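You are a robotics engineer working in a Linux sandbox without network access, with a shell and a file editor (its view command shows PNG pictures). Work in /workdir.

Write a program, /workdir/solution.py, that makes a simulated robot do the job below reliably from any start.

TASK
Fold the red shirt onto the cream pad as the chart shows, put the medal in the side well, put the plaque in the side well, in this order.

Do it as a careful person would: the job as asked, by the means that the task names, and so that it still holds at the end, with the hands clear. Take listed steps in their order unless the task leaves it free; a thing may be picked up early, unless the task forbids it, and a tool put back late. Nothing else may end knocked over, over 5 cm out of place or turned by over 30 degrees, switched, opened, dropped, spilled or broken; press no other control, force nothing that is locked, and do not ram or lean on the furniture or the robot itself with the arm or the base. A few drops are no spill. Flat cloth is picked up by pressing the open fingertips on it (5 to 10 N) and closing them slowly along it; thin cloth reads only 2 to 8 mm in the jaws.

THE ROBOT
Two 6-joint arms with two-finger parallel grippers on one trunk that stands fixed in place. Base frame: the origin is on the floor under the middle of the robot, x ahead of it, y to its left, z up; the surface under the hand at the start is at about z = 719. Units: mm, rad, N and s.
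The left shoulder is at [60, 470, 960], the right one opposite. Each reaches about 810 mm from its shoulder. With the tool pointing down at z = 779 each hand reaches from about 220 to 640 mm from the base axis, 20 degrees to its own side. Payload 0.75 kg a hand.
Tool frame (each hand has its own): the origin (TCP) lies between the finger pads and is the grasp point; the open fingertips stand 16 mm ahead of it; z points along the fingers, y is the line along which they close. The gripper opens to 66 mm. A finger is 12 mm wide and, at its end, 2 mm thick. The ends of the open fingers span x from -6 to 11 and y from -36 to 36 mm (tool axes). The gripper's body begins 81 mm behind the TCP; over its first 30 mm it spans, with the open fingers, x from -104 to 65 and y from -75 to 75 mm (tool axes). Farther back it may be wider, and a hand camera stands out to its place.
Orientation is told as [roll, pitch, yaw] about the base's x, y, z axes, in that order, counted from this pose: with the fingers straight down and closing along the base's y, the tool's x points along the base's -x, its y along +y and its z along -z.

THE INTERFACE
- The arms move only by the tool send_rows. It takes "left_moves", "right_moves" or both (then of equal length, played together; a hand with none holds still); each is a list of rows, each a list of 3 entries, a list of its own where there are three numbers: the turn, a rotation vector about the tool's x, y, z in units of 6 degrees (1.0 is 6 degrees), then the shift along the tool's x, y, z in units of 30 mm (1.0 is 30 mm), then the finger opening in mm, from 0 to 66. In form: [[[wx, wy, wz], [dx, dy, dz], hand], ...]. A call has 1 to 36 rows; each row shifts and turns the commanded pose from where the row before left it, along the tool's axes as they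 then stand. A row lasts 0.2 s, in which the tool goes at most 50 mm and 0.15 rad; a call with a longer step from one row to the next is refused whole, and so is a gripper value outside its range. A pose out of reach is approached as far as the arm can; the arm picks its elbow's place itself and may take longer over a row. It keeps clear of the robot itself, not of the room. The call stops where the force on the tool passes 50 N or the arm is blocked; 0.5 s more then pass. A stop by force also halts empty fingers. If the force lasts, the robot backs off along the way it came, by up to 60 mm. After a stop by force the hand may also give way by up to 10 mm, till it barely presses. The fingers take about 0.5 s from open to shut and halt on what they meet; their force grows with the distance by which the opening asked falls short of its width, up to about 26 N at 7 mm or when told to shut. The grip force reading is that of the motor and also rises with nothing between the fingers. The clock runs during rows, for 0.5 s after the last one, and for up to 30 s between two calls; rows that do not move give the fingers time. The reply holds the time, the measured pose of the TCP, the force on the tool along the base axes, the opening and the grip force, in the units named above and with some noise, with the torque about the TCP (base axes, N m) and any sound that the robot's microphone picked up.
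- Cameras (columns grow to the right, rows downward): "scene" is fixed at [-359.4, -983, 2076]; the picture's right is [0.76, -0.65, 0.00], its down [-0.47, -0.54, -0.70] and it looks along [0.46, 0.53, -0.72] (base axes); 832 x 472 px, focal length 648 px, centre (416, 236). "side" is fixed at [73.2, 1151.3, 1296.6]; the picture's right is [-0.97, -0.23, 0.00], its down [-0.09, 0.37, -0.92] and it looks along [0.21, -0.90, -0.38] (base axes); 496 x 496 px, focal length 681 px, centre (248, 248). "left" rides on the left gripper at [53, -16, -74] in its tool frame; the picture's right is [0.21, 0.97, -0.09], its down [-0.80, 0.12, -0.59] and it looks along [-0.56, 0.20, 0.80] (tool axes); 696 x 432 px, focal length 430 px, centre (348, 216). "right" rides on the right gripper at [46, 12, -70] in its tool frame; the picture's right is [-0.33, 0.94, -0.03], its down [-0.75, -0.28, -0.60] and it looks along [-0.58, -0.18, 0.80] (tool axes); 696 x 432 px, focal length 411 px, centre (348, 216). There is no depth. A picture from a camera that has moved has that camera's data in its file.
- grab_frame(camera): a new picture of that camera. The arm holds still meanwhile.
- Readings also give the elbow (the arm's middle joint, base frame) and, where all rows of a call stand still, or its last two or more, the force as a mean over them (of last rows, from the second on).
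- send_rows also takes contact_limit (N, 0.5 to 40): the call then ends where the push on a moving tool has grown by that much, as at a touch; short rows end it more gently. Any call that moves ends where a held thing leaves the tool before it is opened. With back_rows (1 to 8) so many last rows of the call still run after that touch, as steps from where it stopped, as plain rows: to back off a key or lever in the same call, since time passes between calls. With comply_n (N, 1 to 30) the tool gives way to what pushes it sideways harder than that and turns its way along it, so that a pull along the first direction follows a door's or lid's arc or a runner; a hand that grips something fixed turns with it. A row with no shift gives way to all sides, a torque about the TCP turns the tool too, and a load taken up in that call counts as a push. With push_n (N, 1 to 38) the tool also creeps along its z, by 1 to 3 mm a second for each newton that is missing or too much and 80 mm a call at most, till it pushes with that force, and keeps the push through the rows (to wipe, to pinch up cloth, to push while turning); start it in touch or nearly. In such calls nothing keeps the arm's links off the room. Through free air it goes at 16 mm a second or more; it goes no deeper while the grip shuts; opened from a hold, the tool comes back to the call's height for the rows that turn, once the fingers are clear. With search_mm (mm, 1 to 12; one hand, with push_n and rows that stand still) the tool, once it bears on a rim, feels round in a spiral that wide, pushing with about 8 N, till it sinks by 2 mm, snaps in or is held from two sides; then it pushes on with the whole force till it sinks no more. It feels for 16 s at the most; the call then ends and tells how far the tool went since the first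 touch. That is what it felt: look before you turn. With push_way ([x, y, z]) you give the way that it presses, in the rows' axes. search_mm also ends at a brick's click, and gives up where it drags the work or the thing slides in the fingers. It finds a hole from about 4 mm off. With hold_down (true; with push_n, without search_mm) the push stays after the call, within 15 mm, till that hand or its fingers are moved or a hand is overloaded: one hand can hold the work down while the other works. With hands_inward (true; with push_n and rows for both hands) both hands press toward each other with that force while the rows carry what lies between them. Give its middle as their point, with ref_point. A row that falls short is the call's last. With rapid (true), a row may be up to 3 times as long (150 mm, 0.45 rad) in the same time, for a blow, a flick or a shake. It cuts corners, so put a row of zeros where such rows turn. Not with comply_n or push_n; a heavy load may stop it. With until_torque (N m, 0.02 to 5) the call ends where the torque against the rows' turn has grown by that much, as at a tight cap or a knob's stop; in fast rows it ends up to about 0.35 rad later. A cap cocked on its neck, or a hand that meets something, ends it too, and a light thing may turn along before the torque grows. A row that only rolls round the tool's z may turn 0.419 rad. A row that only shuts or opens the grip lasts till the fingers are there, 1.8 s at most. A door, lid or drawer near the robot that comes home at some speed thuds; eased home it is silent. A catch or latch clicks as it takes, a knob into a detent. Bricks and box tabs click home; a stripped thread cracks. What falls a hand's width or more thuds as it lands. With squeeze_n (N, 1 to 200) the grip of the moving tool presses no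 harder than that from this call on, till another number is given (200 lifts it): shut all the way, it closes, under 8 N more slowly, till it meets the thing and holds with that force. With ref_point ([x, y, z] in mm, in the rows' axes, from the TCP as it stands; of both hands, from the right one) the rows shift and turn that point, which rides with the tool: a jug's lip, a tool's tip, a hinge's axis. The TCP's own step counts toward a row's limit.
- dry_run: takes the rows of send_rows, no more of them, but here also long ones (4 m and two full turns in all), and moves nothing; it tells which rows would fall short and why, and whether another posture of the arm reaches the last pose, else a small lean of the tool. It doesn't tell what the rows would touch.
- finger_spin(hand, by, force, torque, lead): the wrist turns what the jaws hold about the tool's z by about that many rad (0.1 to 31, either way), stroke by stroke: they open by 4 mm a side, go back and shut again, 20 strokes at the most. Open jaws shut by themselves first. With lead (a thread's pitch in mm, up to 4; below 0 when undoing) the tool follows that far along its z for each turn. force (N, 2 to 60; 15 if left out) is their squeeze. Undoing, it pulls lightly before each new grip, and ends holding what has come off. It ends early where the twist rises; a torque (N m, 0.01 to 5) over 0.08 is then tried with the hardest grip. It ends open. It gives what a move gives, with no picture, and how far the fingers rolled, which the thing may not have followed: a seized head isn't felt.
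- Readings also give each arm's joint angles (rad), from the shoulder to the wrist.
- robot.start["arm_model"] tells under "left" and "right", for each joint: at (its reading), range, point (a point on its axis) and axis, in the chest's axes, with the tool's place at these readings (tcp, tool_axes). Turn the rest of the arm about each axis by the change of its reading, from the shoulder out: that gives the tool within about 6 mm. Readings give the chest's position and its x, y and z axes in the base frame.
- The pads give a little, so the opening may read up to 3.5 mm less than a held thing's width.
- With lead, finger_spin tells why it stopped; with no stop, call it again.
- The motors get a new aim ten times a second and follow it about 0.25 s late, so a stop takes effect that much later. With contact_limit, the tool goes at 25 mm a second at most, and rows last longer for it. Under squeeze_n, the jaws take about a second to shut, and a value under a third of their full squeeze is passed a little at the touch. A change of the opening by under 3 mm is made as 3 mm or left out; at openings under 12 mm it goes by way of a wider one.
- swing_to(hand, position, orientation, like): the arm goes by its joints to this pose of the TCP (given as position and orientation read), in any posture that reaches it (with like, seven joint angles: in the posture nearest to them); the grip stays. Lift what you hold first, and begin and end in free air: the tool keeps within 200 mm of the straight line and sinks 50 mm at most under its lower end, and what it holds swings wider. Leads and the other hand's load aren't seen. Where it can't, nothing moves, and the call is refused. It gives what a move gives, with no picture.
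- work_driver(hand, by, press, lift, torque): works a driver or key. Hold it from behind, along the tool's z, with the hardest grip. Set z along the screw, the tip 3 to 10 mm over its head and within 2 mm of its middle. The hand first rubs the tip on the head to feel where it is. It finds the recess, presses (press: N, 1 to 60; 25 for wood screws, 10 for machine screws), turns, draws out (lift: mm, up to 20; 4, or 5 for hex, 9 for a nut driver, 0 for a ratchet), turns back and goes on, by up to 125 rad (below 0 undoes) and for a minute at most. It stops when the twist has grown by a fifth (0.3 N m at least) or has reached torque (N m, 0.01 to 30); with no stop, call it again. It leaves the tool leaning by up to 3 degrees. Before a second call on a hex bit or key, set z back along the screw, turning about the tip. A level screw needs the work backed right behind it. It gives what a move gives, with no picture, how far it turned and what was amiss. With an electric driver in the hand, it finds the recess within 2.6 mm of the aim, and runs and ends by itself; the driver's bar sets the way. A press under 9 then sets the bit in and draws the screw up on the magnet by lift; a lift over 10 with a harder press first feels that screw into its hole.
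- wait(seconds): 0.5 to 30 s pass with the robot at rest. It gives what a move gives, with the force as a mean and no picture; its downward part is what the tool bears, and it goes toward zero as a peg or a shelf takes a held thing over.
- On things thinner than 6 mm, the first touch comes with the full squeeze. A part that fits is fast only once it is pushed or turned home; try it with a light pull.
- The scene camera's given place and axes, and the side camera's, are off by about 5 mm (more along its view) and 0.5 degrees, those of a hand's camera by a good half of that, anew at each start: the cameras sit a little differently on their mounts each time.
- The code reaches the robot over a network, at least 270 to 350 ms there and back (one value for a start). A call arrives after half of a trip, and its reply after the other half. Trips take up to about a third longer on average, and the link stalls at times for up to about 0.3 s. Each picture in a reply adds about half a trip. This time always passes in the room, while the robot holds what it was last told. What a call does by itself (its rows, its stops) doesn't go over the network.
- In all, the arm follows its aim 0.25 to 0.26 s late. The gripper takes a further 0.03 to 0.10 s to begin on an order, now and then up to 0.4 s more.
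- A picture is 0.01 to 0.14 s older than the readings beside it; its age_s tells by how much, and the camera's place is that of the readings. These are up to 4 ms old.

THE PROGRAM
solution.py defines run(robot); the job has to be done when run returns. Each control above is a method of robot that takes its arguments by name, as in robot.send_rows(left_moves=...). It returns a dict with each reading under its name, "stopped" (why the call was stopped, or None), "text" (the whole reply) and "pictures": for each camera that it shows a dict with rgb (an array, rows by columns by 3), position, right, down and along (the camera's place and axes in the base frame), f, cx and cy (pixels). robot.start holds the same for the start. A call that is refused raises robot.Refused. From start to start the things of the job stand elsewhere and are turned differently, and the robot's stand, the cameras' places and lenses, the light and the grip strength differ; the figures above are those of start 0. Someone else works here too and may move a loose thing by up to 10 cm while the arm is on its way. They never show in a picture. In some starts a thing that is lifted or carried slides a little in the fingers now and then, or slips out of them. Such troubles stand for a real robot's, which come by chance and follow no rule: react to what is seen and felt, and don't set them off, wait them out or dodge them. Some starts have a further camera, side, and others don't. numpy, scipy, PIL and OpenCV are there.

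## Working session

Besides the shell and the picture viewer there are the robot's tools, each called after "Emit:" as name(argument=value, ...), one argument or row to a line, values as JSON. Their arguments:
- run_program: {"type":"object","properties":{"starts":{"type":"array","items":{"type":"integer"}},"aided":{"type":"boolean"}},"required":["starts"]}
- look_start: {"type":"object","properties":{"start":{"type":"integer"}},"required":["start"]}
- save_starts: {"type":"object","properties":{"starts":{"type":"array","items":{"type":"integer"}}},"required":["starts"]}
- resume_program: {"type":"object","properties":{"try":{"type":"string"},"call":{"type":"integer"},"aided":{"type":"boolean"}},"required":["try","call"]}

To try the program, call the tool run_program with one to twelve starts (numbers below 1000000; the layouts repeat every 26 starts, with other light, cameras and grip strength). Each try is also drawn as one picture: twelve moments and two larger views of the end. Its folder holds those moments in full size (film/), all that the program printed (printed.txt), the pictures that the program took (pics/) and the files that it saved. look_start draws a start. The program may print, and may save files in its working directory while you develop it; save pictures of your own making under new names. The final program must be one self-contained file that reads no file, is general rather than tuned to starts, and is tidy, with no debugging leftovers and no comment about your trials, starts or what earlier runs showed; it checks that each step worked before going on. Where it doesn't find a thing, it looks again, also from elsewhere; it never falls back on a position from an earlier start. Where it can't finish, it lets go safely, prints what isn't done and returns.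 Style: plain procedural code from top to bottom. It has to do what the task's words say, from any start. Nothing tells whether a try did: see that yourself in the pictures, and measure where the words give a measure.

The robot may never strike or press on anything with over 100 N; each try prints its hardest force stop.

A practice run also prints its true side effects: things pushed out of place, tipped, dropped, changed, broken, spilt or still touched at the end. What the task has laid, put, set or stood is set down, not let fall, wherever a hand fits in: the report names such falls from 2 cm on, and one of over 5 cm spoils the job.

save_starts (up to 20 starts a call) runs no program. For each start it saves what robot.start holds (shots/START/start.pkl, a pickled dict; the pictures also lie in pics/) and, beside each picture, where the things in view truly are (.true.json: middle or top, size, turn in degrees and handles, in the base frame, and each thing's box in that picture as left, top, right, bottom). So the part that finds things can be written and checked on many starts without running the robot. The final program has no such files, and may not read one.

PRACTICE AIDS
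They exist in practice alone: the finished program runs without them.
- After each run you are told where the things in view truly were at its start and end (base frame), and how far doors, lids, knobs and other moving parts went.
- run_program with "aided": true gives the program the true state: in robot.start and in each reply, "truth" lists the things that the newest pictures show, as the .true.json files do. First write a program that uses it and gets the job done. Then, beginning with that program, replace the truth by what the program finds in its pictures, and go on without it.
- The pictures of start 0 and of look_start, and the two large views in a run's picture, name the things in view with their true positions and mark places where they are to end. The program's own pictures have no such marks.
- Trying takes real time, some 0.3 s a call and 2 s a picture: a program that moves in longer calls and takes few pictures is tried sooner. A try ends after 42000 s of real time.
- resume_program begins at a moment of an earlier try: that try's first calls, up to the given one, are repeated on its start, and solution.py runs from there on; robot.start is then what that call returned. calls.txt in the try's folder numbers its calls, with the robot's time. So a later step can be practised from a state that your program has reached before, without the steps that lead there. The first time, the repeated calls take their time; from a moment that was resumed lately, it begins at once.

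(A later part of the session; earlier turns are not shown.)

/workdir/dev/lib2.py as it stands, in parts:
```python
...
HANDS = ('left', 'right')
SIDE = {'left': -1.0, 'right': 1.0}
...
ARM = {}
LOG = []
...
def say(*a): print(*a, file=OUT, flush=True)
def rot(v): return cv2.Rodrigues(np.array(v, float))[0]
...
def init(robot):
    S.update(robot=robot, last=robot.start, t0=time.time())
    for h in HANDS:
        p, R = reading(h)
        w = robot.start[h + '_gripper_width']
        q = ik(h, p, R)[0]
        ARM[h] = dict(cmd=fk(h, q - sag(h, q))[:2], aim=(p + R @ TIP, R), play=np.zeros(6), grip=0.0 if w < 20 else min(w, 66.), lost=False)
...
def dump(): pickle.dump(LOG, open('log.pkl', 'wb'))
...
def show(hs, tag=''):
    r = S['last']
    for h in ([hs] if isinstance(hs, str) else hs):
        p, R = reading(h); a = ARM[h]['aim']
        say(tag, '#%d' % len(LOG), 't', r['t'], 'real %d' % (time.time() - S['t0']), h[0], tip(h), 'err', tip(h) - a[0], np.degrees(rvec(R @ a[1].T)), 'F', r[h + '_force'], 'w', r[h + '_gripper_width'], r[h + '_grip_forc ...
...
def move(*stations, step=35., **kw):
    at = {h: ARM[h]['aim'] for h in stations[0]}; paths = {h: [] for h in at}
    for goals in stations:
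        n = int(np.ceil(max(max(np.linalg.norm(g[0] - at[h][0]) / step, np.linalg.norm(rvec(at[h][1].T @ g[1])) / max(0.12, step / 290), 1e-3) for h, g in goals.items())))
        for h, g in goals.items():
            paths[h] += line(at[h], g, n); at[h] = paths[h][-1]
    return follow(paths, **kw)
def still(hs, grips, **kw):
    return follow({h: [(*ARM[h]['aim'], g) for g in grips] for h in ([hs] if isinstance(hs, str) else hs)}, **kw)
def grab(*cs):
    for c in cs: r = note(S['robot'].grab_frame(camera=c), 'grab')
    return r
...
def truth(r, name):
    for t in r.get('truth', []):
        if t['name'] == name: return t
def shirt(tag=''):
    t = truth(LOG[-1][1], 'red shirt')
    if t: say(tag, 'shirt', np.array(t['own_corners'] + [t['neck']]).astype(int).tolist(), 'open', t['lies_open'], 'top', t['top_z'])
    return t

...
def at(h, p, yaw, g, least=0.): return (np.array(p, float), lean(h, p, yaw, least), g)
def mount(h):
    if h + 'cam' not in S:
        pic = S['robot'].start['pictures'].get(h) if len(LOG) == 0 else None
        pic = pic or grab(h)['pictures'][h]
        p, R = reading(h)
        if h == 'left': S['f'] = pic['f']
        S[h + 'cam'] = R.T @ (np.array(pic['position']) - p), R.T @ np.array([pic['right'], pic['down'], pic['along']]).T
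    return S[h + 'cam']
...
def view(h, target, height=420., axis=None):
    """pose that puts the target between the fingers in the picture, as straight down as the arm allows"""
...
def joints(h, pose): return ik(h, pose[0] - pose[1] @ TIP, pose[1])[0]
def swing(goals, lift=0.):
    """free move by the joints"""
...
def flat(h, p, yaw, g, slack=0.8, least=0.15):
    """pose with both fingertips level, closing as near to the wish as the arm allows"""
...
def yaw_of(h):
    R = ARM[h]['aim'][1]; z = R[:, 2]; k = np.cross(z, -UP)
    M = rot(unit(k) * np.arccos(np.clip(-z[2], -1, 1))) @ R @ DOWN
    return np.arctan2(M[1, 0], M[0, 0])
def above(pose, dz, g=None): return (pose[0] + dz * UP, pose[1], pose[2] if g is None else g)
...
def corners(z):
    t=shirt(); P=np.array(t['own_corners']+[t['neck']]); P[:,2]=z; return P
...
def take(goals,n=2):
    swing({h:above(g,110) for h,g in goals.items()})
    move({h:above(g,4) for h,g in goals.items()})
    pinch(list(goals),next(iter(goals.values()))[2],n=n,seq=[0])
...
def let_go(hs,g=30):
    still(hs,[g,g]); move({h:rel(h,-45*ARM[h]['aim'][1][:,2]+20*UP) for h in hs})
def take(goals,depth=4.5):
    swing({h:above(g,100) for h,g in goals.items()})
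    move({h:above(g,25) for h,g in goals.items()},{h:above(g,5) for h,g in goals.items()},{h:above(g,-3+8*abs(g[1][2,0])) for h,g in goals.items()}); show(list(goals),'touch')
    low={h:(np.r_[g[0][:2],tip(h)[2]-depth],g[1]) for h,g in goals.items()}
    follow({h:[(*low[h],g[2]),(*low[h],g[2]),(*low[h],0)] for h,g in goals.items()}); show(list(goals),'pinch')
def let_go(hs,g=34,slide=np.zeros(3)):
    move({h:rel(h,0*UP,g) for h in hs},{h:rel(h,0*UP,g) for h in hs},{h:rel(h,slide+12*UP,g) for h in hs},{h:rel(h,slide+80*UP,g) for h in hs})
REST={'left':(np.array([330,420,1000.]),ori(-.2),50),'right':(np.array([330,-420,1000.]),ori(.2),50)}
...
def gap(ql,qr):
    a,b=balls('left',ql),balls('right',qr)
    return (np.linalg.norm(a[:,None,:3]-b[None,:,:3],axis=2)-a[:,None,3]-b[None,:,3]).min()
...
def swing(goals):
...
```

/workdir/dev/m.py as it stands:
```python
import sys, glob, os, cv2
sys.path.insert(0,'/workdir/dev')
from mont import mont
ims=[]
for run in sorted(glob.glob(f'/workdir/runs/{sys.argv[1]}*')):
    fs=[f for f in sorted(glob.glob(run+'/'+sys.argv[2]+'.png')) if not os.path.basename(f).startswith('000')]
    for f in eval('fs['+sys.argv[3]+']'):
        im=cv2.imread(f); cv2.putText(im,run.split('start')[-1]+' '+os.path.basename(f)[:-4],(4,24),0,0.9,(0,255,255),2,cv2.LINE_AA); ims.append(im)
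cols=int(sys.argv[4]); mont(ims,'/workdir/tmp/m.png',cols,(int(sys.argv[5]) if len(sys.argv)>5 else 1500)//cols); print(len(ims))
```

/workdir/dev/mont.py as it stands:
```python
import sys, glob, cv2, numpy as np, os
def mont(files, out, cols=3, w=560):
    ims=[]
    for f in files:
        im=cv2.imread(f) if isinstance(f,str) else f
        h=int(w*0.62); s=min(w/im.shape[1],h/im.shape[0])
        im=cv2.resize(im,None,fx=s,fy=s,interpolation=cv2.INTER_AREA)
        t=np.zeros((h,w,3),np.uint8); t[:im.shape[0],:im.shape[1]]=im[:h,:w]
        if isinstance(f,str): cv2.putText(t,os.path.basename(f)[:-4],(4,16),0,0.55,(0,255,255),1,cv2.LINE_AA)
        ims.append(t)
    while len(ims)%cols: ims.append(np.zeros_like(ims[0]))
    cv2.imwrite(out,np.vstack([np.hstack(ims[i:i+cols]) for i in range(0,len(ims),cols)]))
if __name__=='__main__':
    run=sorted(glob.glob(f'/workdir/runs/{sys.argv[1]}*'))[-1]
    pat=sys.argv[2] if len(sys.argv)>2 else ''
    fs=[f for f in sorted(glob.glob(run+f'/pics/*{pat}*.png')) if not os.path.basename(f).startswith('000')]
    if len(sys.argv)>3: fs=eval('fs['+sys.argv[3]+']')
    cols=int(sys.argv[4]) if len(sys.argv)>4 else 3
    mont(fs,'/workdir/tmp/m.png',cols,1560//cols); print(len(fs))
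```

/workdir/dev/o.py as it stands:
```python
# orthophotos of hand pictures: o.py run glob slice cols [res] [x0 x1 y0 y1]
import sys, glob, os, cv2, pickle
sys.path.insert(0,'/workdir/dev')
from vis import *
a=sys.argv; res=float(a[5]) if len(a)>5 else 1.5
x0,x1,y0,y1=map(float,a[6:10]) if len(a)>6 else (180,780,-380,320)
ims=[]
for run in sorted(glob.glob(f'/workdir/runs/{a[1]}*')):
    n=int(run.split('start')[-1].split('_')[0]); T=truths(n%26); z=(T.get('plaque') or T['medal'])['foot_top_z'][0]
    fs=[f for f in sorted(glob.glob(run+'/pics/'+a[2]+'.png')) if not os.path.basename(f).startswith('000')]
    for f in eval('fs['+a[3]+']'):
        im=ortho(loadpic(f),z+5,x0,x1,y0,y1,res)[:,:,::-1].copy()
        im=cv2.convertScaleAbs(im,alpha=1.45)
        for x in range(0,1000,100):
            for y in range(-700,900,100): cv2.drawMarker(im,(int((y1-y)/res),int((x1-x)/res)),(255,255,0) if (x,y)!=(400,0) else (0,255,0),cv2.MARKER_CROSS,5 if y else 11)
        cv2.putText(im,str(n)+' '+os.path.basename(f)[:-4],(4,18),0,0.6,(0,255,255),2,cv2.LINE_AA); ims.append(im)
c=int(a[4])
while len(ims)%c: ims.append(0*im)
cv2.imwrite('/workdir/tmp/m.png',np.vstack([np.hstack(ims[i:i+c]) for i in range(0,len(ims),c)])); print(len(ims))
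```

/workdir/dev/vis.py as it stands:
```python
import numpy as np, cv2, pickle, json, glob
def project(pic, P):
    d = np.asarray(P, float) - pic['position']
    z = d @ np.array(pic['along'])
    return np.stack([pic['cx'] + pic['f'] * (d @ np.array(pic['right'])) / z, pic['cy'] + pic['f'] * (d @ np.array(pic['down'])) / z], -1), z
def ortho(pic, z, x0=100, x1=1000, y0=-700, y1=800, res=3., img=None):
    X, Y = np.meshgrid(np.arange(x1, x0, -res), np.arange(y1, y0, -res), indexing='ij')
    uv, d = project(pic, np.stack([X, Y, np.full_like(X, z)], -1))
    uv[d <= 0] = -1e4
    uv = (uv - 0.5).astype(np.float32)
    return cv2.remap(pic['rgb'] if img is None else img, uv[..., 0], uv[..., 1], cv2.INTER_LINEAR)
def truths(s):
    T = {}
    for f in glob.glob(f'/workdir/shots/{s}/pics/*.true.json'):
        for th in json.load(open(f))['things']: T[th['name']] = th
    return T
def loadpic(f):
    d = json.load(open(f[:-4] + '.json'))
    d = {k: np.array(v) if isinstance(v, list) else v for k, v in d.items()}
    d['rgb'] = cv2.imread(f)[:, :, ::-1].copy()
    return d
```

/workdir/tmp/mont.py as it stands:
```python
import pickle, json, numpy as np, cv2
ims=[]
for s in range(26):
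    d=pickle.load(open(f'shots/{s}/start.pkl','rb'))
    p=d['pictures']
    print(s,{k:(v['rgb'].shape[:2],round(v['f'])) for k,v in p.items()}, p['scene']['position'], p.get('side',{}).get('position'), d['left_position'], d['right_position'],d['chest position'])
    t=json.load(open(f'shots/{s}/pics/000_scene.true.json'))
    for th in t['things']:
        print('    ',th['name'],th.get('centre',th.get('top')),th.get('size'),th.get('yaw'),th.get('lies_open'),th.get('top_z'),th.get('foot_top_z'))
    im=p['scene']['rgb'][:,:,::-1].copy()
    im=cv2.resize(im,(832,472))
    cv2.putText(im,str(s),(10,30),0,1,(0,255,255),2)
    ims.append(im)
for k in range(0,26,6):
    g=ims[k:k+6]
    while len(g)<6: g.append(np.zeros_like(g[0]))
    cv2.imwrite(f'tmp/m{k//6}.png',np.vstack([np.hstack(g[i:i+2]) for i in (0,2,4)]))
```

View /workdir/tmp/m.png

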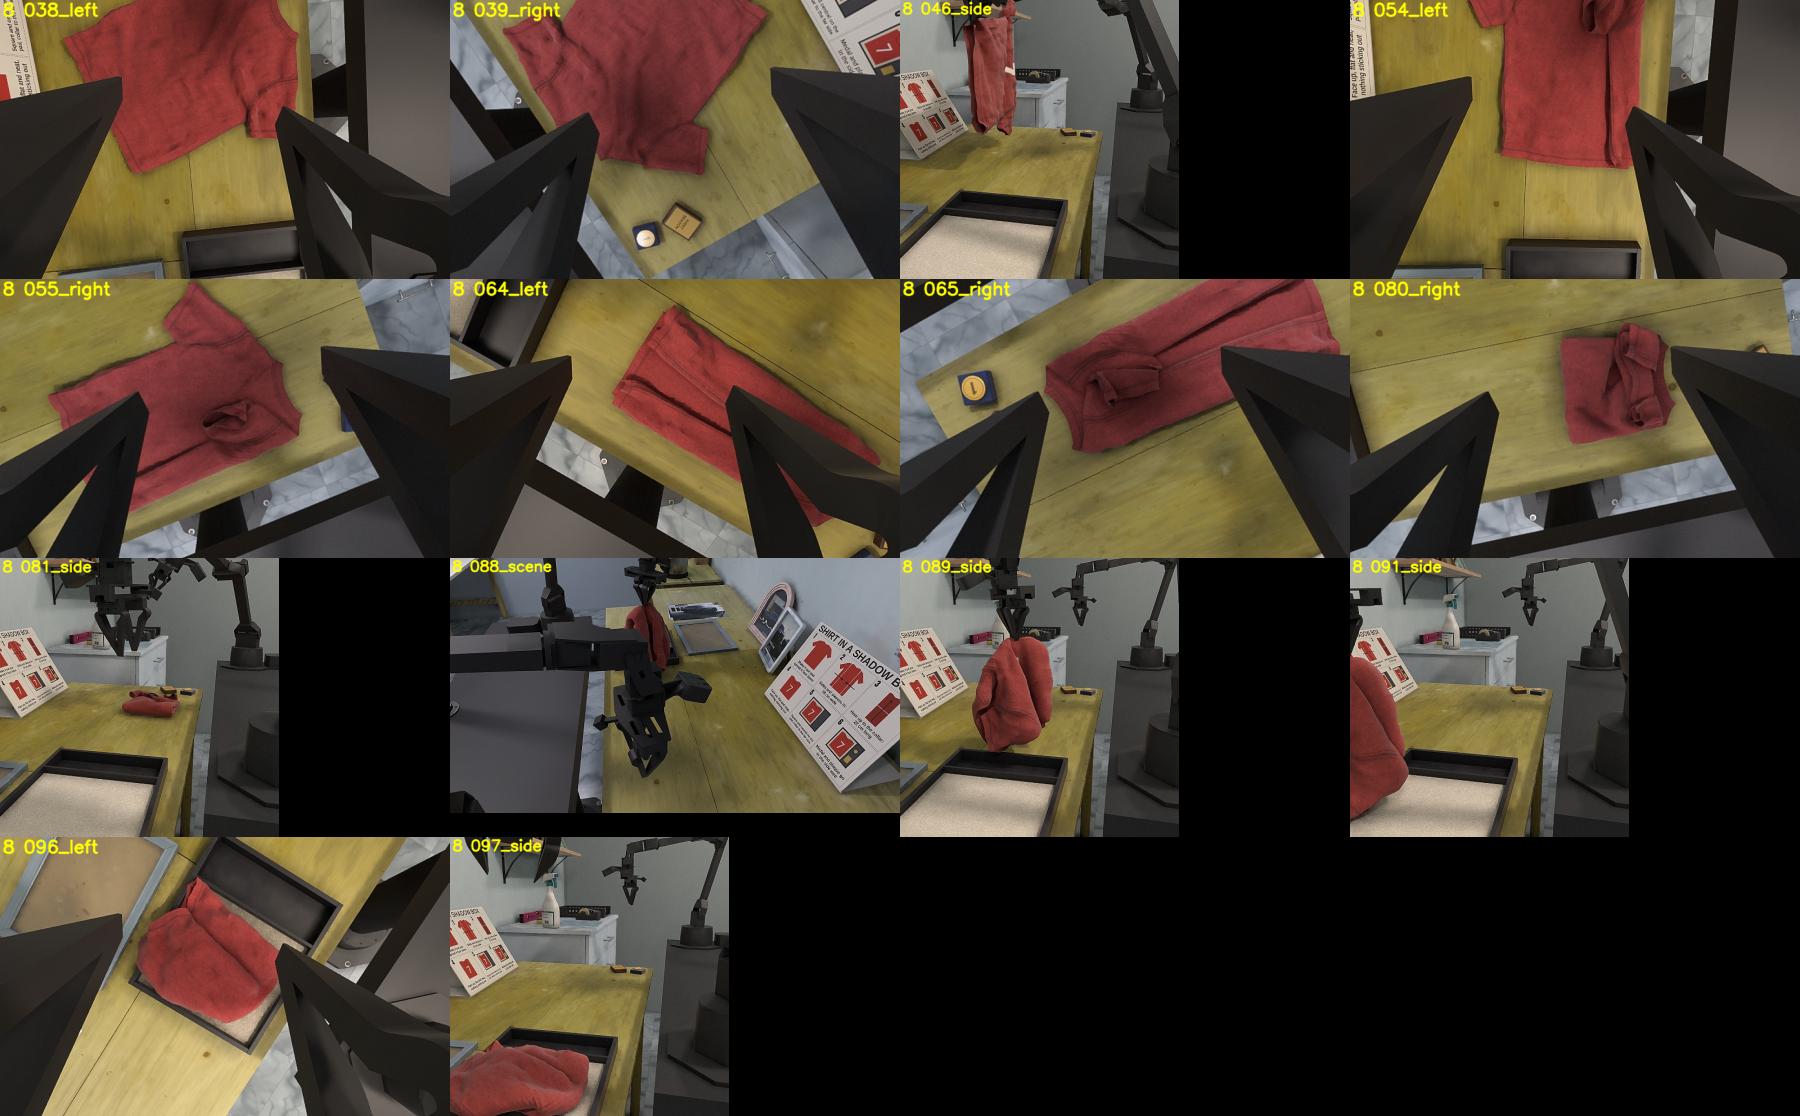

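View /workdir/start0/pics/000_scene.png

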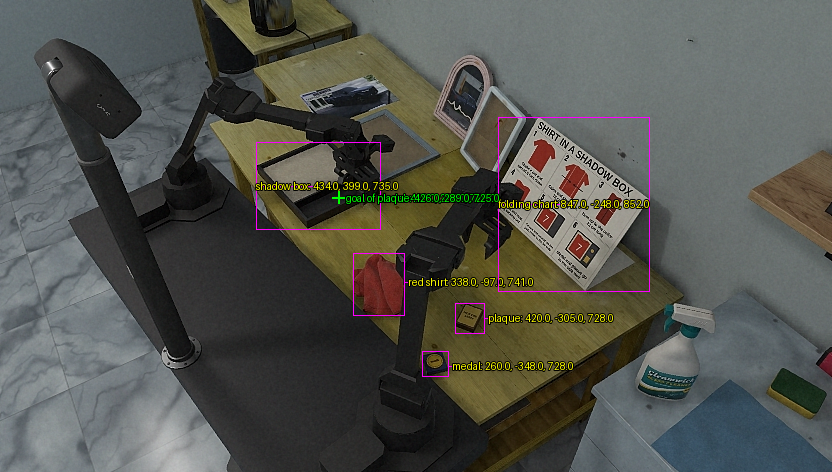

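```bash
cd /workdir && cat > dev/f1.py <<'E'
def run_(robot):
    init(robot); mount('left'); mount('right'); z=724
    C,D,B,A,N=corners(z); d=N-(C+D)/2; th=np.arctan2(d[1],d[0])-np.pi/2; K=rot([0,0,th])
    swing({'left':REST['left']})
    take({'right':flat('right',N+K@[0,-14,0],0,46,.1,0)})
    def R_(v,h): return {'right':at('right',N+K@[0,v,h],0,0)}
    move(R_(-50,100),R_(-120,220)); grab('side','scene'); shirt()
    move(R_(-230,350),R_(-300,450)); 
    grab('side','scene'); shirt()
    move(R_(-370,440),R_(-350,390),R_(-170,215)); grab('side','scene'); shirt()
    move(R_(-250,190),R_(-330,120),R_(-375,35)); shirt()
    let_go(['right'],40); swing({'right':view('right',[390,0,z],480)}); grab('right','side','scene'); shirt()
    dump()
E
cat dev/lib2.py dev/f1.py > solution.py
```

```text
(no output)
```

Emit:
resume_program(
  try="020_start8",
  call=46,
  aided=true,
)

```text
start 8: the program ran to its end; ended at 148 s after 21 calls; force stops 0; side effects: none; picture: runs/021_start8/film.png
truly, at the start (base frame, mm): red shirt middle [399.0, -20.0, 746.0], its own corners (two of the hem, then the upper outer ends) [[344.0, -24.0, 727.0], [405.0, -16.0, 726.0], [408.0, -90.0, 726.0], [400.0, 103.0, 726.0]], the middle of its top edge [455.0, -4.0, 726.0], 22% lying open; medal middle [324.0, -254.0, 735.0], turned -107.0 degrees; side well top [395.0, 351.0, 730.0], turned -89.0 degrees; plaque middle [437.0, -257.0, 733.0], turned -157.0 degrees; shadow box middle [392.0, 461.0, 740.0], turned -89.0 degrees
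truly, at the end (base frame, mm): red shirt middle [402.0, 10.0, 747.0], its own corners (two of the hem, then the upper outer ends) [[380.0, 54.0, 728.0], [460.0, 88.0, 726.0], [492.0, -105.0, 740.0], [396.0, 12.0, 756.0]], the middle of its top edge [398.0, 83.0, 758.0], 27% lying open; medal middle [287.0, -383.0, 735.0], turned -106.0 degrees; side well top [395.0, 351.0, 730.0], turned -89.0 degrees; plaque middle [371.0, -395.0, 733.0], turned -155.0 degrees; shadow box middle [392.0, 461.0, 740.0], turned -89.0 degrees; pad middle [391.0, 504.0, 738.0]
truly, parts that move: white frame strut turns from 0 (shut) to 38 (open) degrees: 38.4 at the start, 38.4 to 38.4 on the way, 38.4 at the end
```

```bash
cd /workdir; cat runs/021_start8/out.txt; ls runs/021_start8/pics; python3 dev/m.py 021_start8 'pics/*' ':' 3 1800
```

```text
 shirt [[350, 141, 739], [431, 141, 743], [389, -197, 765], [385, -177, 735], [393, -277, 726]] open 0.5 top 770.0
touch #5 t 125.1 real 9 r [ 393.5 -264.   727.6] err [ 0.5 -1.   6.6] [-0.4  0.5  0.1] F [-6.6, -3.2, 22.1] w 45.4 0.0 
pinch #6 t 126.9 real 22 r [ 396.  -262.8  727.4] err [3.1 0.2 4.3] [ 0.1 -0.4  0.2] F [-0.5, 0.9, 3.4] w 2.1 28.8 
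 shirt [[347, 118, 739], [421, 119, 745], [348, -78, 851], [393, -117, 862], [401, -160, 937]] open 0.36 top 948.0
 shirt [[379, 59, 731], [466, 89, 739], [492, 16, 950], [388, 89, 951], [402, 24, 1159]] open 0.14 top 1171.0
 shirt [[381, 54, 727], [460, 88, 726], [483, -123, 734], [403, 19, 775], [398, -111, 931]] open 0.31 top 942.0
 shirt [[380, 54, 728], [460, 88, 726], [493, -99, 740], [396, 16, 754], [399, 94, 751]] open 0.26 top 793.0
 shirt [[380, 54, 728], [460, 88, 726], [492, -105, 740], [396, 12, 756], [398, 83, 758]] open 0.27 top 795.0
065_left.json
065_left.png
066_right.json
066_right.png
074_side.json
074_side.png
075_scene.json
075_scene.png
077_side.json
077_side.png
078_scene.json
078_scene.png
080_side.json
080_side.png
081_scene.json
081_scene.png
085_right.json
085_right.png
087_side.json
087_side.png
088_scene.json
088_scene.png
11
```

View /workdir/tmp/m.png

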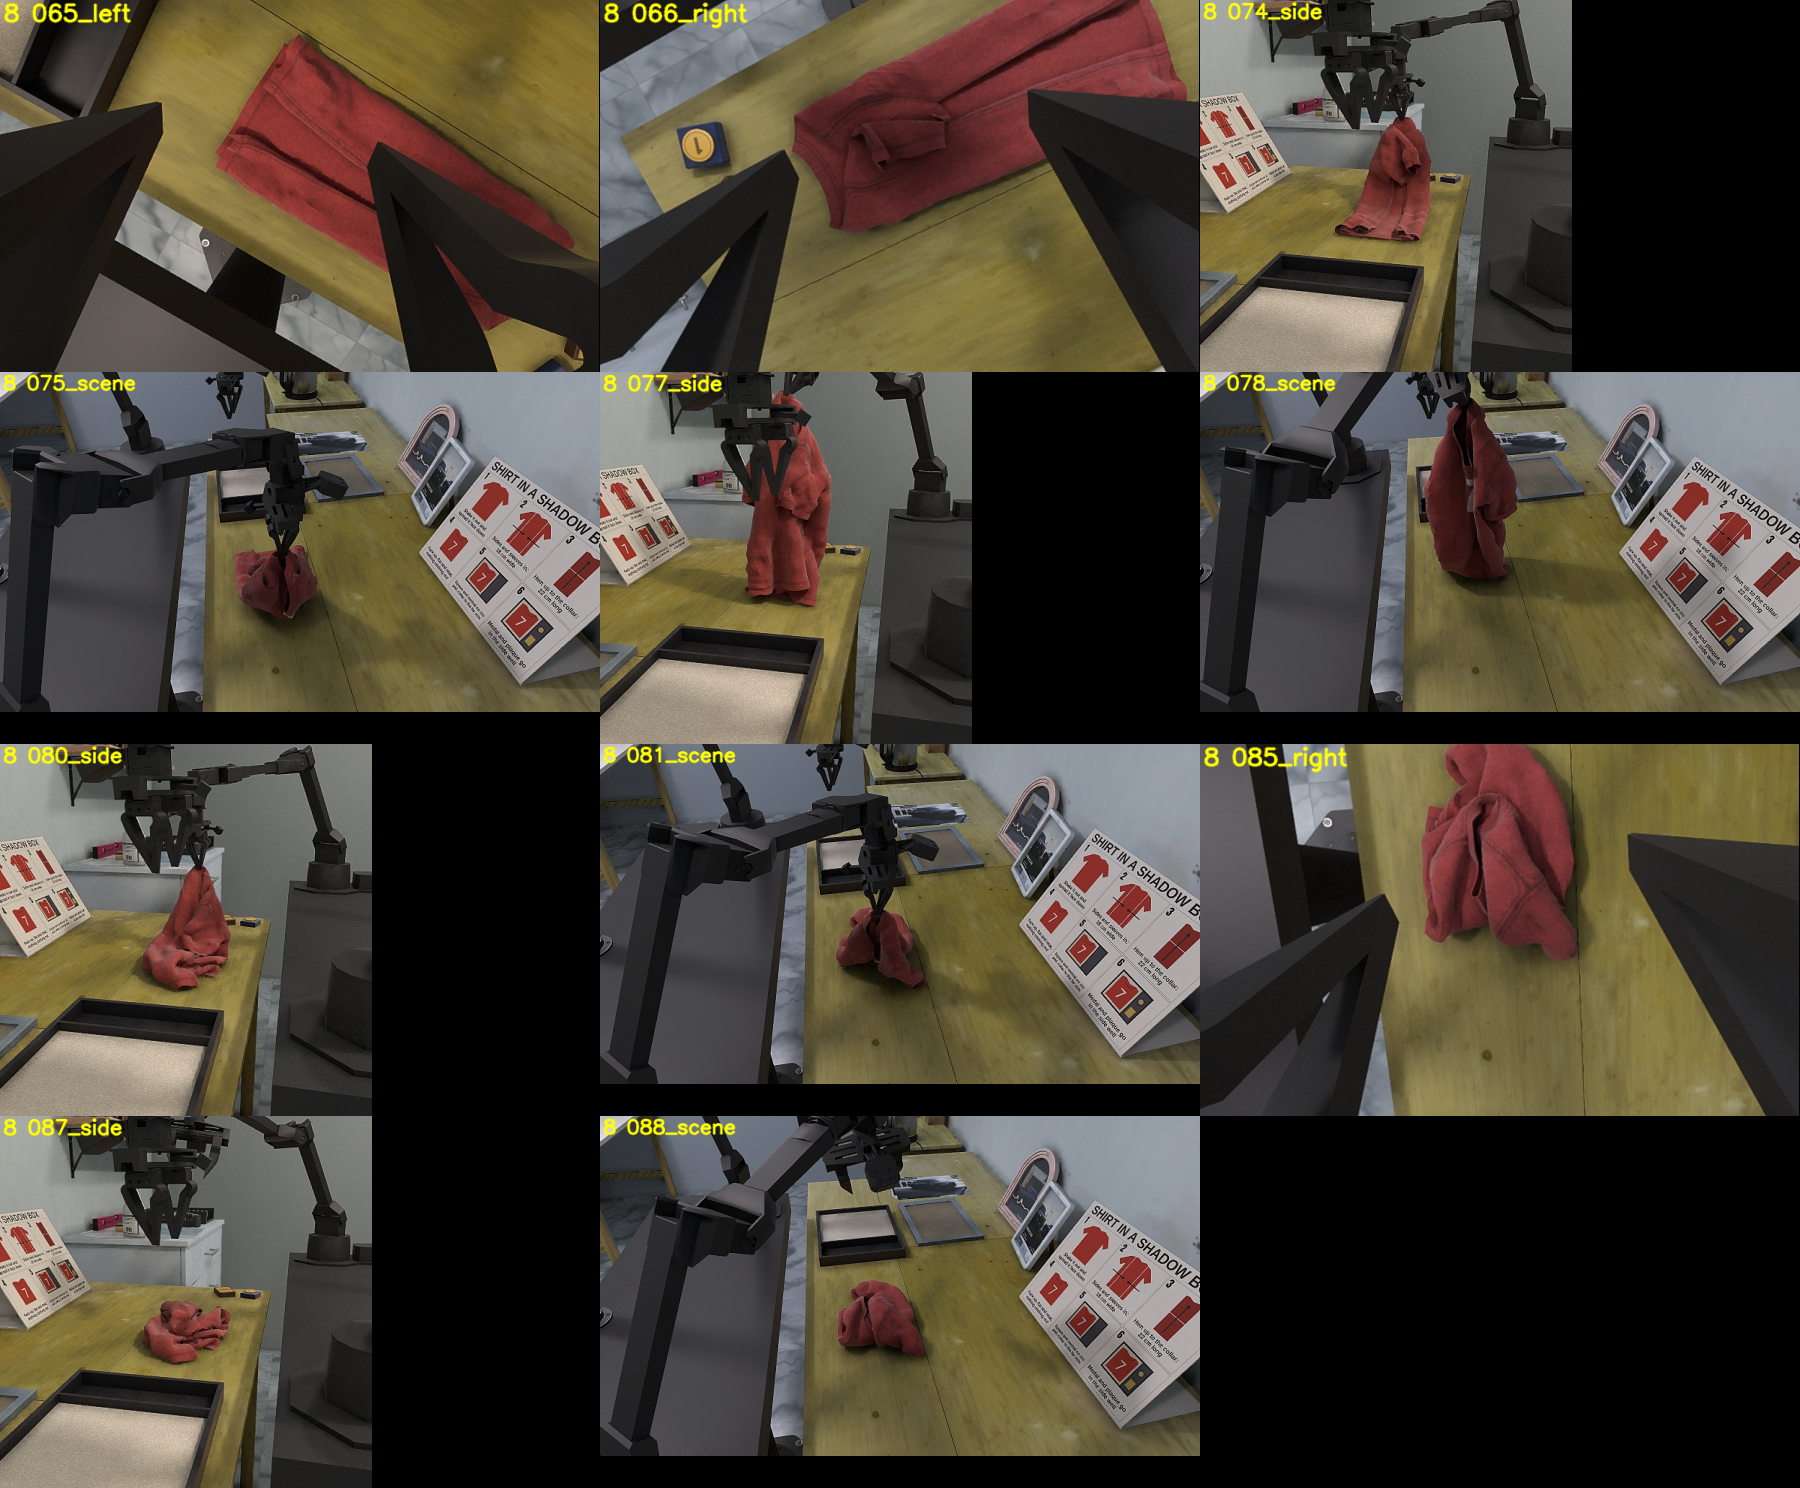

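```bash
cd /workdir && cat > dev/f2.py <<'E'
def run_(robot):
    init(robot); mount('left'); mount('right'); z=724
    C,D,B,A,N=corners(z)
    w=np.array([395,307,z+15.]); e=w+[-10,-280,0]
    g=at('left',w,0,44)
    swing({'left':above(g,90)}); move({'left':g}); still('left',[0]); show('left','wall')
    move({'left':at('left',e,0,0)},step=20); show('left','moved'); say(truth(LOG[-1][1],'shadow box'))
    let_go(['left'],36)
    swing({'left':view('left',[390,20,z],450)}); grab('left'); say(truth(LOG[-1][1],'shadow box'))
    pad=np.array([381,224,742.])
    yf=N[1]+200
    take({'left':flat('left',[320,yf,z],0,56,.1,.3),'right':flat('right',[463,yf,z],0,56,.1,.3)})
    say(gap(*[joints(h,ARM[h]['aim']) for h in HANDS]))
    def both(c,a,w=150):
        return {h:at(h,np.array(c,float)+rot([0,0,a])@[SIDE[h]*w/2,0,0],a,0,.45) for h in HANDS}
    move(both([391,yf-50,z+120],0),both([391,yf-70,z+260],0)); show(HANDS); shirt(); grab('side','scene')
    move(both([430,50,z+290],-.8),both(pad+[125,0,265],-np.pi/2)); show(HANDS); shirt(); grab('side','scene')
    move(both(pad+[120,0,225],-np.pi/2),both(pad+[60,0,175],-np.pi/2),both(pad+[-60,0,65],-np.pi/2),both(pad+[-95,0,22],-np.pi/2)); show(HANDS); shirt(); grab('side','scene')
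    let_go(HANDS,40); swing({'left':view('left',pad,450),'right':REST['right']}); grab('left','side','scene'); shirt()
    dump()
E
cat dev/lib2.py dev/f2.py > solution.py
```

```text
(no output)
```

Emit:
resume_program(
  try="020_start8",
  call=58,
  aided=true,
)

```text
start 8: the program ran to its end; ended at 168 s after 11 calls; force stops 0; side effects: shadow box was pushed out of place; picture: runs/022_start8/film.png
truly, at the start (base frame, mm): red shirt middle [399.0, -20.0, 746.0], its own corners (two of the hem, then the upper outer ends) [[344.0, -24.0, 727.0], [405.0, -16.0, 726.0], [408.0, -90.0, 726.0], [400.0, 103.0, 726.0]], the middle of its top edge [455.0, -4.0, 726.0], 22% lying open; medal middle [324.0, -254.0, 735.0], turned -107.0 degrees; side well top [395.0, 351.0, 730.0], turned -89.0 degrees; plaque middle [437.0, -257.0, 733.0], turned -157.0 degrees; shadow box middle [392.0, 461.0, 740.0], turned -89.0 degrees
truly, at the end (base frame, mm): red shirt middle [389.0, -141.0, 742.0], its own corners (two of the hem, then the upper outer ends) [[342.0, -166.0, 768.0], [443.0, -172.0, 773.0], [387.0, -180.0, 746.0], [382.0, -139.0, 737.0]], the middle of its top edge [389.0, -238.0, 726.0], 22% lying open; medal middle [287.0, -383.0, 735.0], turned -106.0 degrees; side well top [392.0, 87.0, 730.0], turned -88.0 degrees; plaque middle [371.0, -395.0, 733.0], turned -155.0 degrees; shadow box middle [388.0, 197.0, 740.0], turned -88.0 degrees; pad middle [387.0, 241.0, 738.0]; folding chart middle [900.0, -146.0, 857.0], turned -86.0 degrees
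aborted
```

```bash
cd /workdir; cat runs/022_start8/out.txt; python3 dev/m.py 022_start8 'pics/*' '2:' 3 1800
```

```text
 shirt [[342, -166, 768], [443, -172, 773], [387, -180, 746], [382, -139, 737], [389, -238, 726]] open 0.22 top 781.0
wall #5 t 153.1 real 5 l [389.7 311.4 736.8] err [-5.3  4.4 -2.2] [0.2 0.4 0.5] F [-0.4, -1.3, 4.6] w 8.8 29.2 
moved #6 t 157.0 real 9 l [387.9  39.8 736.3] err [ 2.9 12.8 -2.7] [0.7 0.2 1.4] F [-3.2, 6.1, -1.3] w 8.8 29.4 
{'name': 'shadow box', 'centre': [388.0, 198.0, 740.0], 'size': [319.0, 260.0, 32.0], 'yaw': -88.0, 'tilt': 0, 'foot_top_z': [724.0, 757.0]}
swing 9.082382559878056 [['right'], ['left']] 341.5266565931116
{'name': 'shadow box', 'centre': [388.0, 197.0, 740.0], 'size': [319.0, 260.0, 32.0], 'yaw': -88.0, 'tilt': 0, 'foot_top_z': [724.0, 756.0]}
swing 3.0 [['left', 'right']] -22.969393483716203
ABORT #11 t 167.5 real 16 l [320.7 -33.6 824.7] err [0.7 4.4 0.7] [-0.   0.6  0.3] F [0.8, -1.1, 0.7] w 55.9 0.0 {'right hand out of reach, approached as far as the arm can': 'row 10 (row 10: the arm would meet the other arm; short by 37.0 mm and 0.035 rad)'}
ABORT #11 t 167.5 real 16 r [473.  -62.7 841.3] err [ 10.  -24.7  17.3] [-1.4  1.1  1.2] F [-1.3, -3.7, 0.6] w 56.1 0.1 {'right hand out of reach, approached as far as the arm can': 'row 10 (row 10: the arm would meet the other arm; short by 37.0 mm and 0.035 rad)'}
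{'right hand out of reach, approached as far as the arm can': 'row 10 (row 10: the arm would meet the other arm; short by 37.0 mm and 0.035 rad)'}
1
```

View /workdir/tmp/m.png

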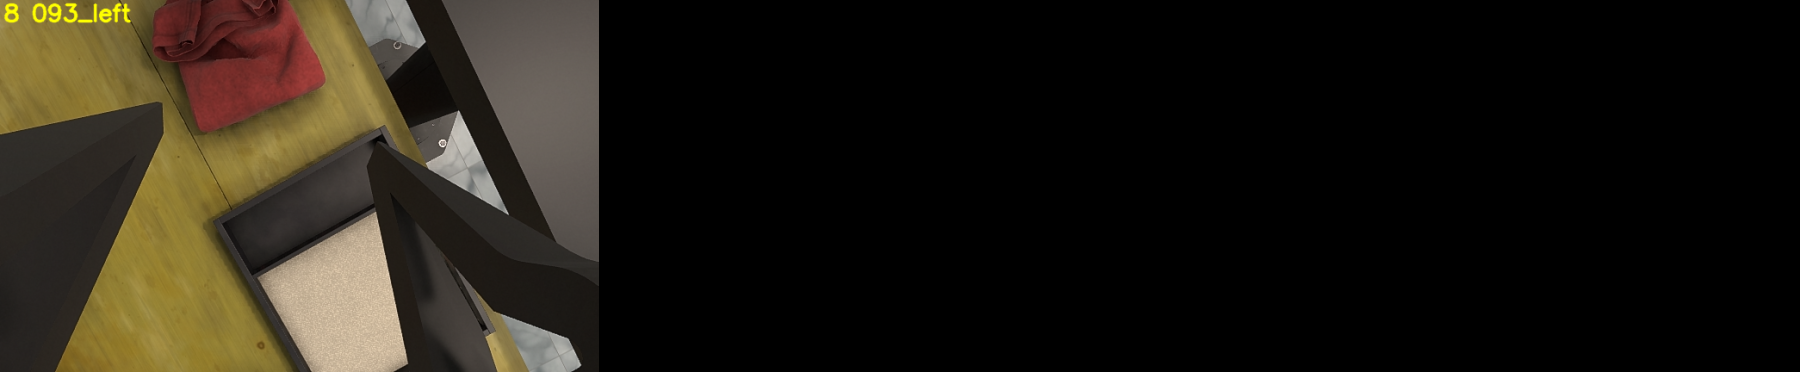

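```bash
cd /workdir && python3 dev/o.py 022_start8 '*' ':' 3 0.8 220 620 -330 150 && cat > dev/f2.py <<'E'
def run_(robot):
    init(robot); mount('left'); mount('right'); z=724
    C,D,B,A,N=corners(z)
    w=np.array([395,307,z+15.]); e=w+[-10,-290,0]
    g=at('left',w,0,44)
    swing({'left':above(g,90),'right':REST['right']}); move({'left':g}); still('left',[0]); show('left','wall')
    move({'left':at('left',e,0,0)},step=20); show('left','moved'); say(truth(LOG[-1][1],'shadow box'))
    let_go(['left'],36)
    pad=np.array([387,231,742.])
    yf=N[1]+195
    take({'left':flat('left',[322,yf,z],-.9,60,.05,.5),'right':flat('right',[463,yf,z],.9,60,.05,.5)})
    say(gap(*[joints(h,ARM[h]['aim']) for h in HANDS]))
    y0={h:yaw_of(h) for h in HANDS}
    def both(c,a,w=150):
        g={h:at(h,np.array(c,float)+rot([0,0,a])@[SIDE[h]*w/2,0,0],y0[h]+a,0,.55) for h in HANDS}
        say('gap',gap(*[joints(h,g[h]) for h in HANDS])); return g
    move(both([391,yf-50,z+120],0),both([391,yf-70,z+260],0)); show(HANDS); shirt(); grab('side','scene')
    move(both([430,50,z+290],-.8),both(pad+[125,0,265],-np.pi/2)); show(HANDS); shirt(); grab('side','scene')
    move(both(pad+[120,0,225],-np.pi/2),both(pad+[60,0,175],-np.pi/2),both(pad+[-60,0,65],-np.pi/2),both(pad+[-95,0,22],-np.pi/2)); show(HANDS); shirt(); grab('side','scene')
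    let_go(HANDS,40); swing({'left':view('left',pad,450),'right':REST['right']}); grab('left','side','scene'); shirt()
    dump()
E
cat dev/lib2.py dev/f2.py > solution.py
```

```text
3
```

View /workdir/tmp/m.png

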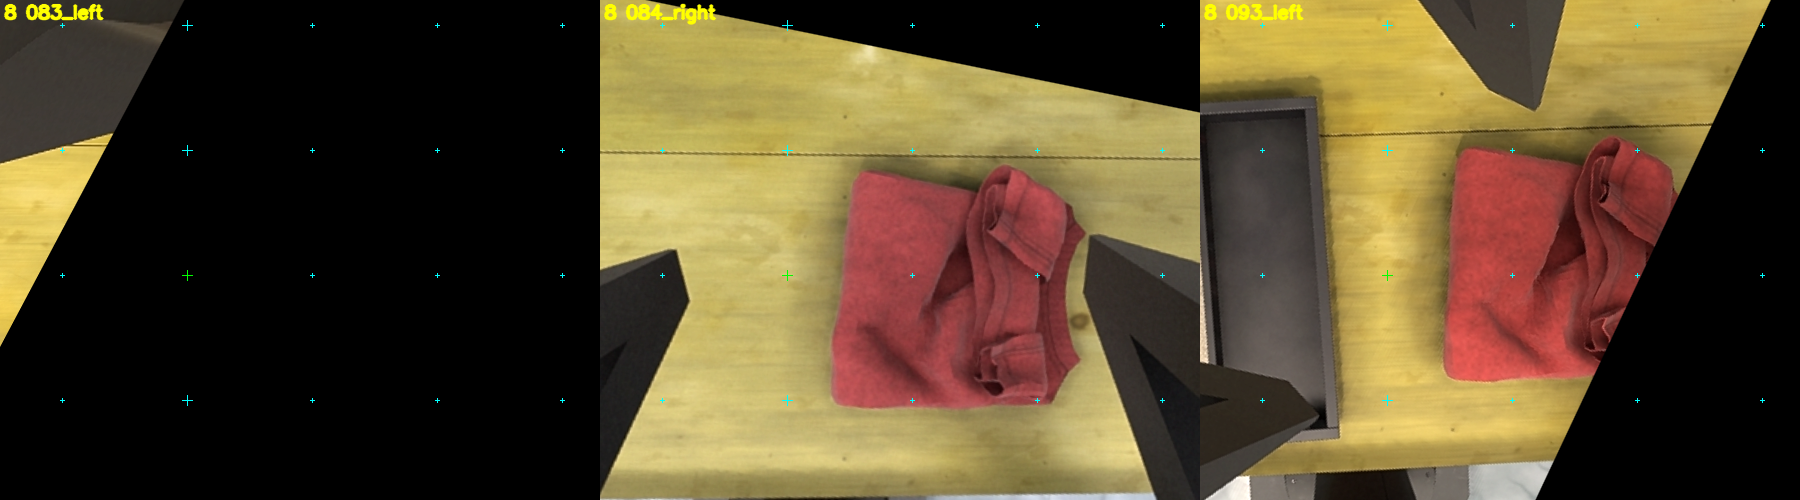

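```bash
cd /workdir && sed -i 's/\[322,yf,z\]/[318,-60,z]/; s/\[463,yf,z\]/[462,-76,z]/; s/yf=N\[1\]+195/yf=-66/' dev/f2.py && cat dev/lib2.py dev/f2.py > solution.py
```

```text
(no output)
```

Emit:
resume_program(
  try="020_start8",
  call=58,
  aided=true,
)

```text
start 8: the program ran to its end; ended at 180 s after 17 calls; force stops 0; side effects: shadow box was pushed out of place; shadow pad was pushed out of place; shirt is still touched; picture: runs/023_start8/film.png
truly, at the start (base frame, mm): red shirt middle [399.0, -20.0, 746.0], its own corners (two of the hem, then the upper outer ends) [[344.0, -24.0, 727.0], [405.0, -16.0, 726.0], [408.0, -90.0, 726.0], [400.0, 103.0, 726.0]], the middle of its top edge [455.0, -4.0, 726.0], 22% lying open; medal middle [324.0, -254.0, 735.0], turned -107.0 degrees; side well top [395.0, 351.0, 730.0], turned -89.0 degrees; plaque middle [437.0, -257.0, 733.0], turned -157.0 degrees; shadow box middle [392.0, 461.0, 740.0], turned -89.0 degrees
truly, at the end (base frame, mm): red shirt middle [318.0, 216.0, 762.0], its own corners (two of the hem, then the upper outer ends) [[425.0, 272.0, 744.0], [391.0, 122.0, 763.0], [348.0, 191.0, 756.0], [386.0, 272.0, 748.0]], the middle of its top edge [411.0, 188.0, 749.0], 27% lying open; medal middle [287.0, -383.0, 735.0], turned -106.0 degrees; side well top [393.0, 79.0, 730.0], turned -89.0 degrees; plaque middle [371.0, -395.0, 733.0], turned -155.0 degrees; shadow box middle [390.0, 190.0, 740.0], turned -89.0 degrees; pad middle [390.0, 233.0, 738.0]; large picture frame middle [679.0, 522.0, 732.0], turned 93.0 degrees; grey frame glass middle [679.0, 522.0, 731.0], turned 93.0 degrees; spotted backing board middle [679.0, 522.0, 729.0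], turned 93.0 degrees
aborted
```

```bash
cd /workdir; cat runs/023_start8/out.txt; python3 dev/m.py 023_start8 'pics/*' '2:' 3 1800
```

```text
 shirt [[342, -166, 768], [443, -172, 773], [387, -180, 746], [382, -139, 737], [389, -238, 726]] open 0.22 top 781.0
wall #5 t 154.2 real 5 l [391.2 310.  735.8] err [-3.8  3.  -3.2] [0.2 0.4 0.4] F [1.3, -1.3, 6.3] w 8.8 28.7 
moved #6 t 158.0 real 16 l [391.6  33.5 735.5] err [ 6.6 16.5 -3.5] [0.9 0.5 1.3] F [-2.8, 6.3, -0.9] w 9.0 28.8 
{'name': 'shadow box', 'centre': [391.0, 191.0, 740.0], 'size': [319.0, 260.0, 32.0], 'yaw': -89.0, 'tilt': 0, 'foot_top_z': [724.0, 757.0]}
swing 3.0 [['left', 'right']] 5.107230045763771
touch #9 t 164.4 real 26 l [319.7 -53.6 729.3] err [1.7 6.4 4.5] [0.2 0.5 0.8] F [-5.9, 10.7, 8.7] w 59.8 0.4 
touch #9 t 164.4 real 26 r [467.3 -67.7 734.8] err [ 5.3  8.3 10. ] [ 0.7 -1.2  0.8] F [-2.9, -2.6, 11.1] w 60.1 0.2 
pinch #10 t 167.4 real 53 l [336.4 -44.3 729.1] err [18.4 15.7  4.3] [0.5 0.2 2.4] F [-2.4, 11.7, 9.3] w 2.1 29.2 
pinch #10 t 167.4 real 53 r [464.9 -70.9 734. ] err [2.9 5.1 3.7] [ 0.2 -0.6  0.6] F [1.5, 1.6, 1.8] w 4.8 19.8 
3.1984142987313504
gap -4.267901025563603
gap -5.786810780118401
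 #11 t 170.0 real 78 l [ 326.1 -127.5  985.3] err [10.1  8.5  1.3] [-0.2  0.4  1.2] F [-0.7, 5.2, -1.1] w 2.1 29.1 
 #11 t 170.0 real 78 r [ 465.4 -130.   980.5] err [-0.6  6.  -3.5] [-0.8 -0.1  1.2] F [-0.7, -0.5, -1.9] w 4.8 19.7 
 shirt [[311, -170, 815], [475, -215, 839], [403, -189, 889], [393, -161, 918], [421, -138, 824]] open 0.12 top 1020.0
gap 70.67238374404025
gap 102.56457186260829
 #14 t 175.4 real 125 l [ 507.3  305.2 1001. ] err [-4.7 -0.8 -6. ] [-0.1  1.  -0.3] F [-2.9, -2.3, 0.9] w 1.9 28.8 
 #14 t 175.4 real 125 r [ 505.   164.7 1001.8] err [-7.   8.7 -5.2] [-0.5 -0.   1.4] F [-3.4, -3.4, -0.3] w 4.2 17.7 
 shirt [[443, 285, 800], [473, 143, 821], [448, 207, 882], [471, 277, 863], [493, 208, 834]] open 0.13 top 1016.0
gap 101.94419858703418
gap 100.72599607268054
gap 100.76917185403212
gap 102.85624577003651
ABORT #17 t 179.9 real 181 l [294.3 305.6 771.3] err [ 2.3 -0.4  7.3] [ 0.  -0.2 -0.5] F [0.7, -7.6, 1.5] w 1.9 29.0 {'left hand out of reach, approached as far as the arm can': "row 12 (row 12: the arm would meet the robot's body; short by 8.0 mm and 0.0 rad)"}
ABORT #17 t 179.9 real 181 r [291.2 162.8 770.2] err [-0.8  6.8  6.2] [ 1.2 -0.4  0.7] F [2.3, 6.1, 3.4] w 4.2 18.0 {'left hand out of reach, approached as far as the arm can': "row 12 (row 12: the arm would meet the robot's body; short by 8.0 mm and 0.0 rad)"}
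{'left hand out of reach, approached as far as the arm can': "row 12 (row 12: the arm would meet the robot's body; short by 8.0 mm and 0.0 rad)"}
4
```

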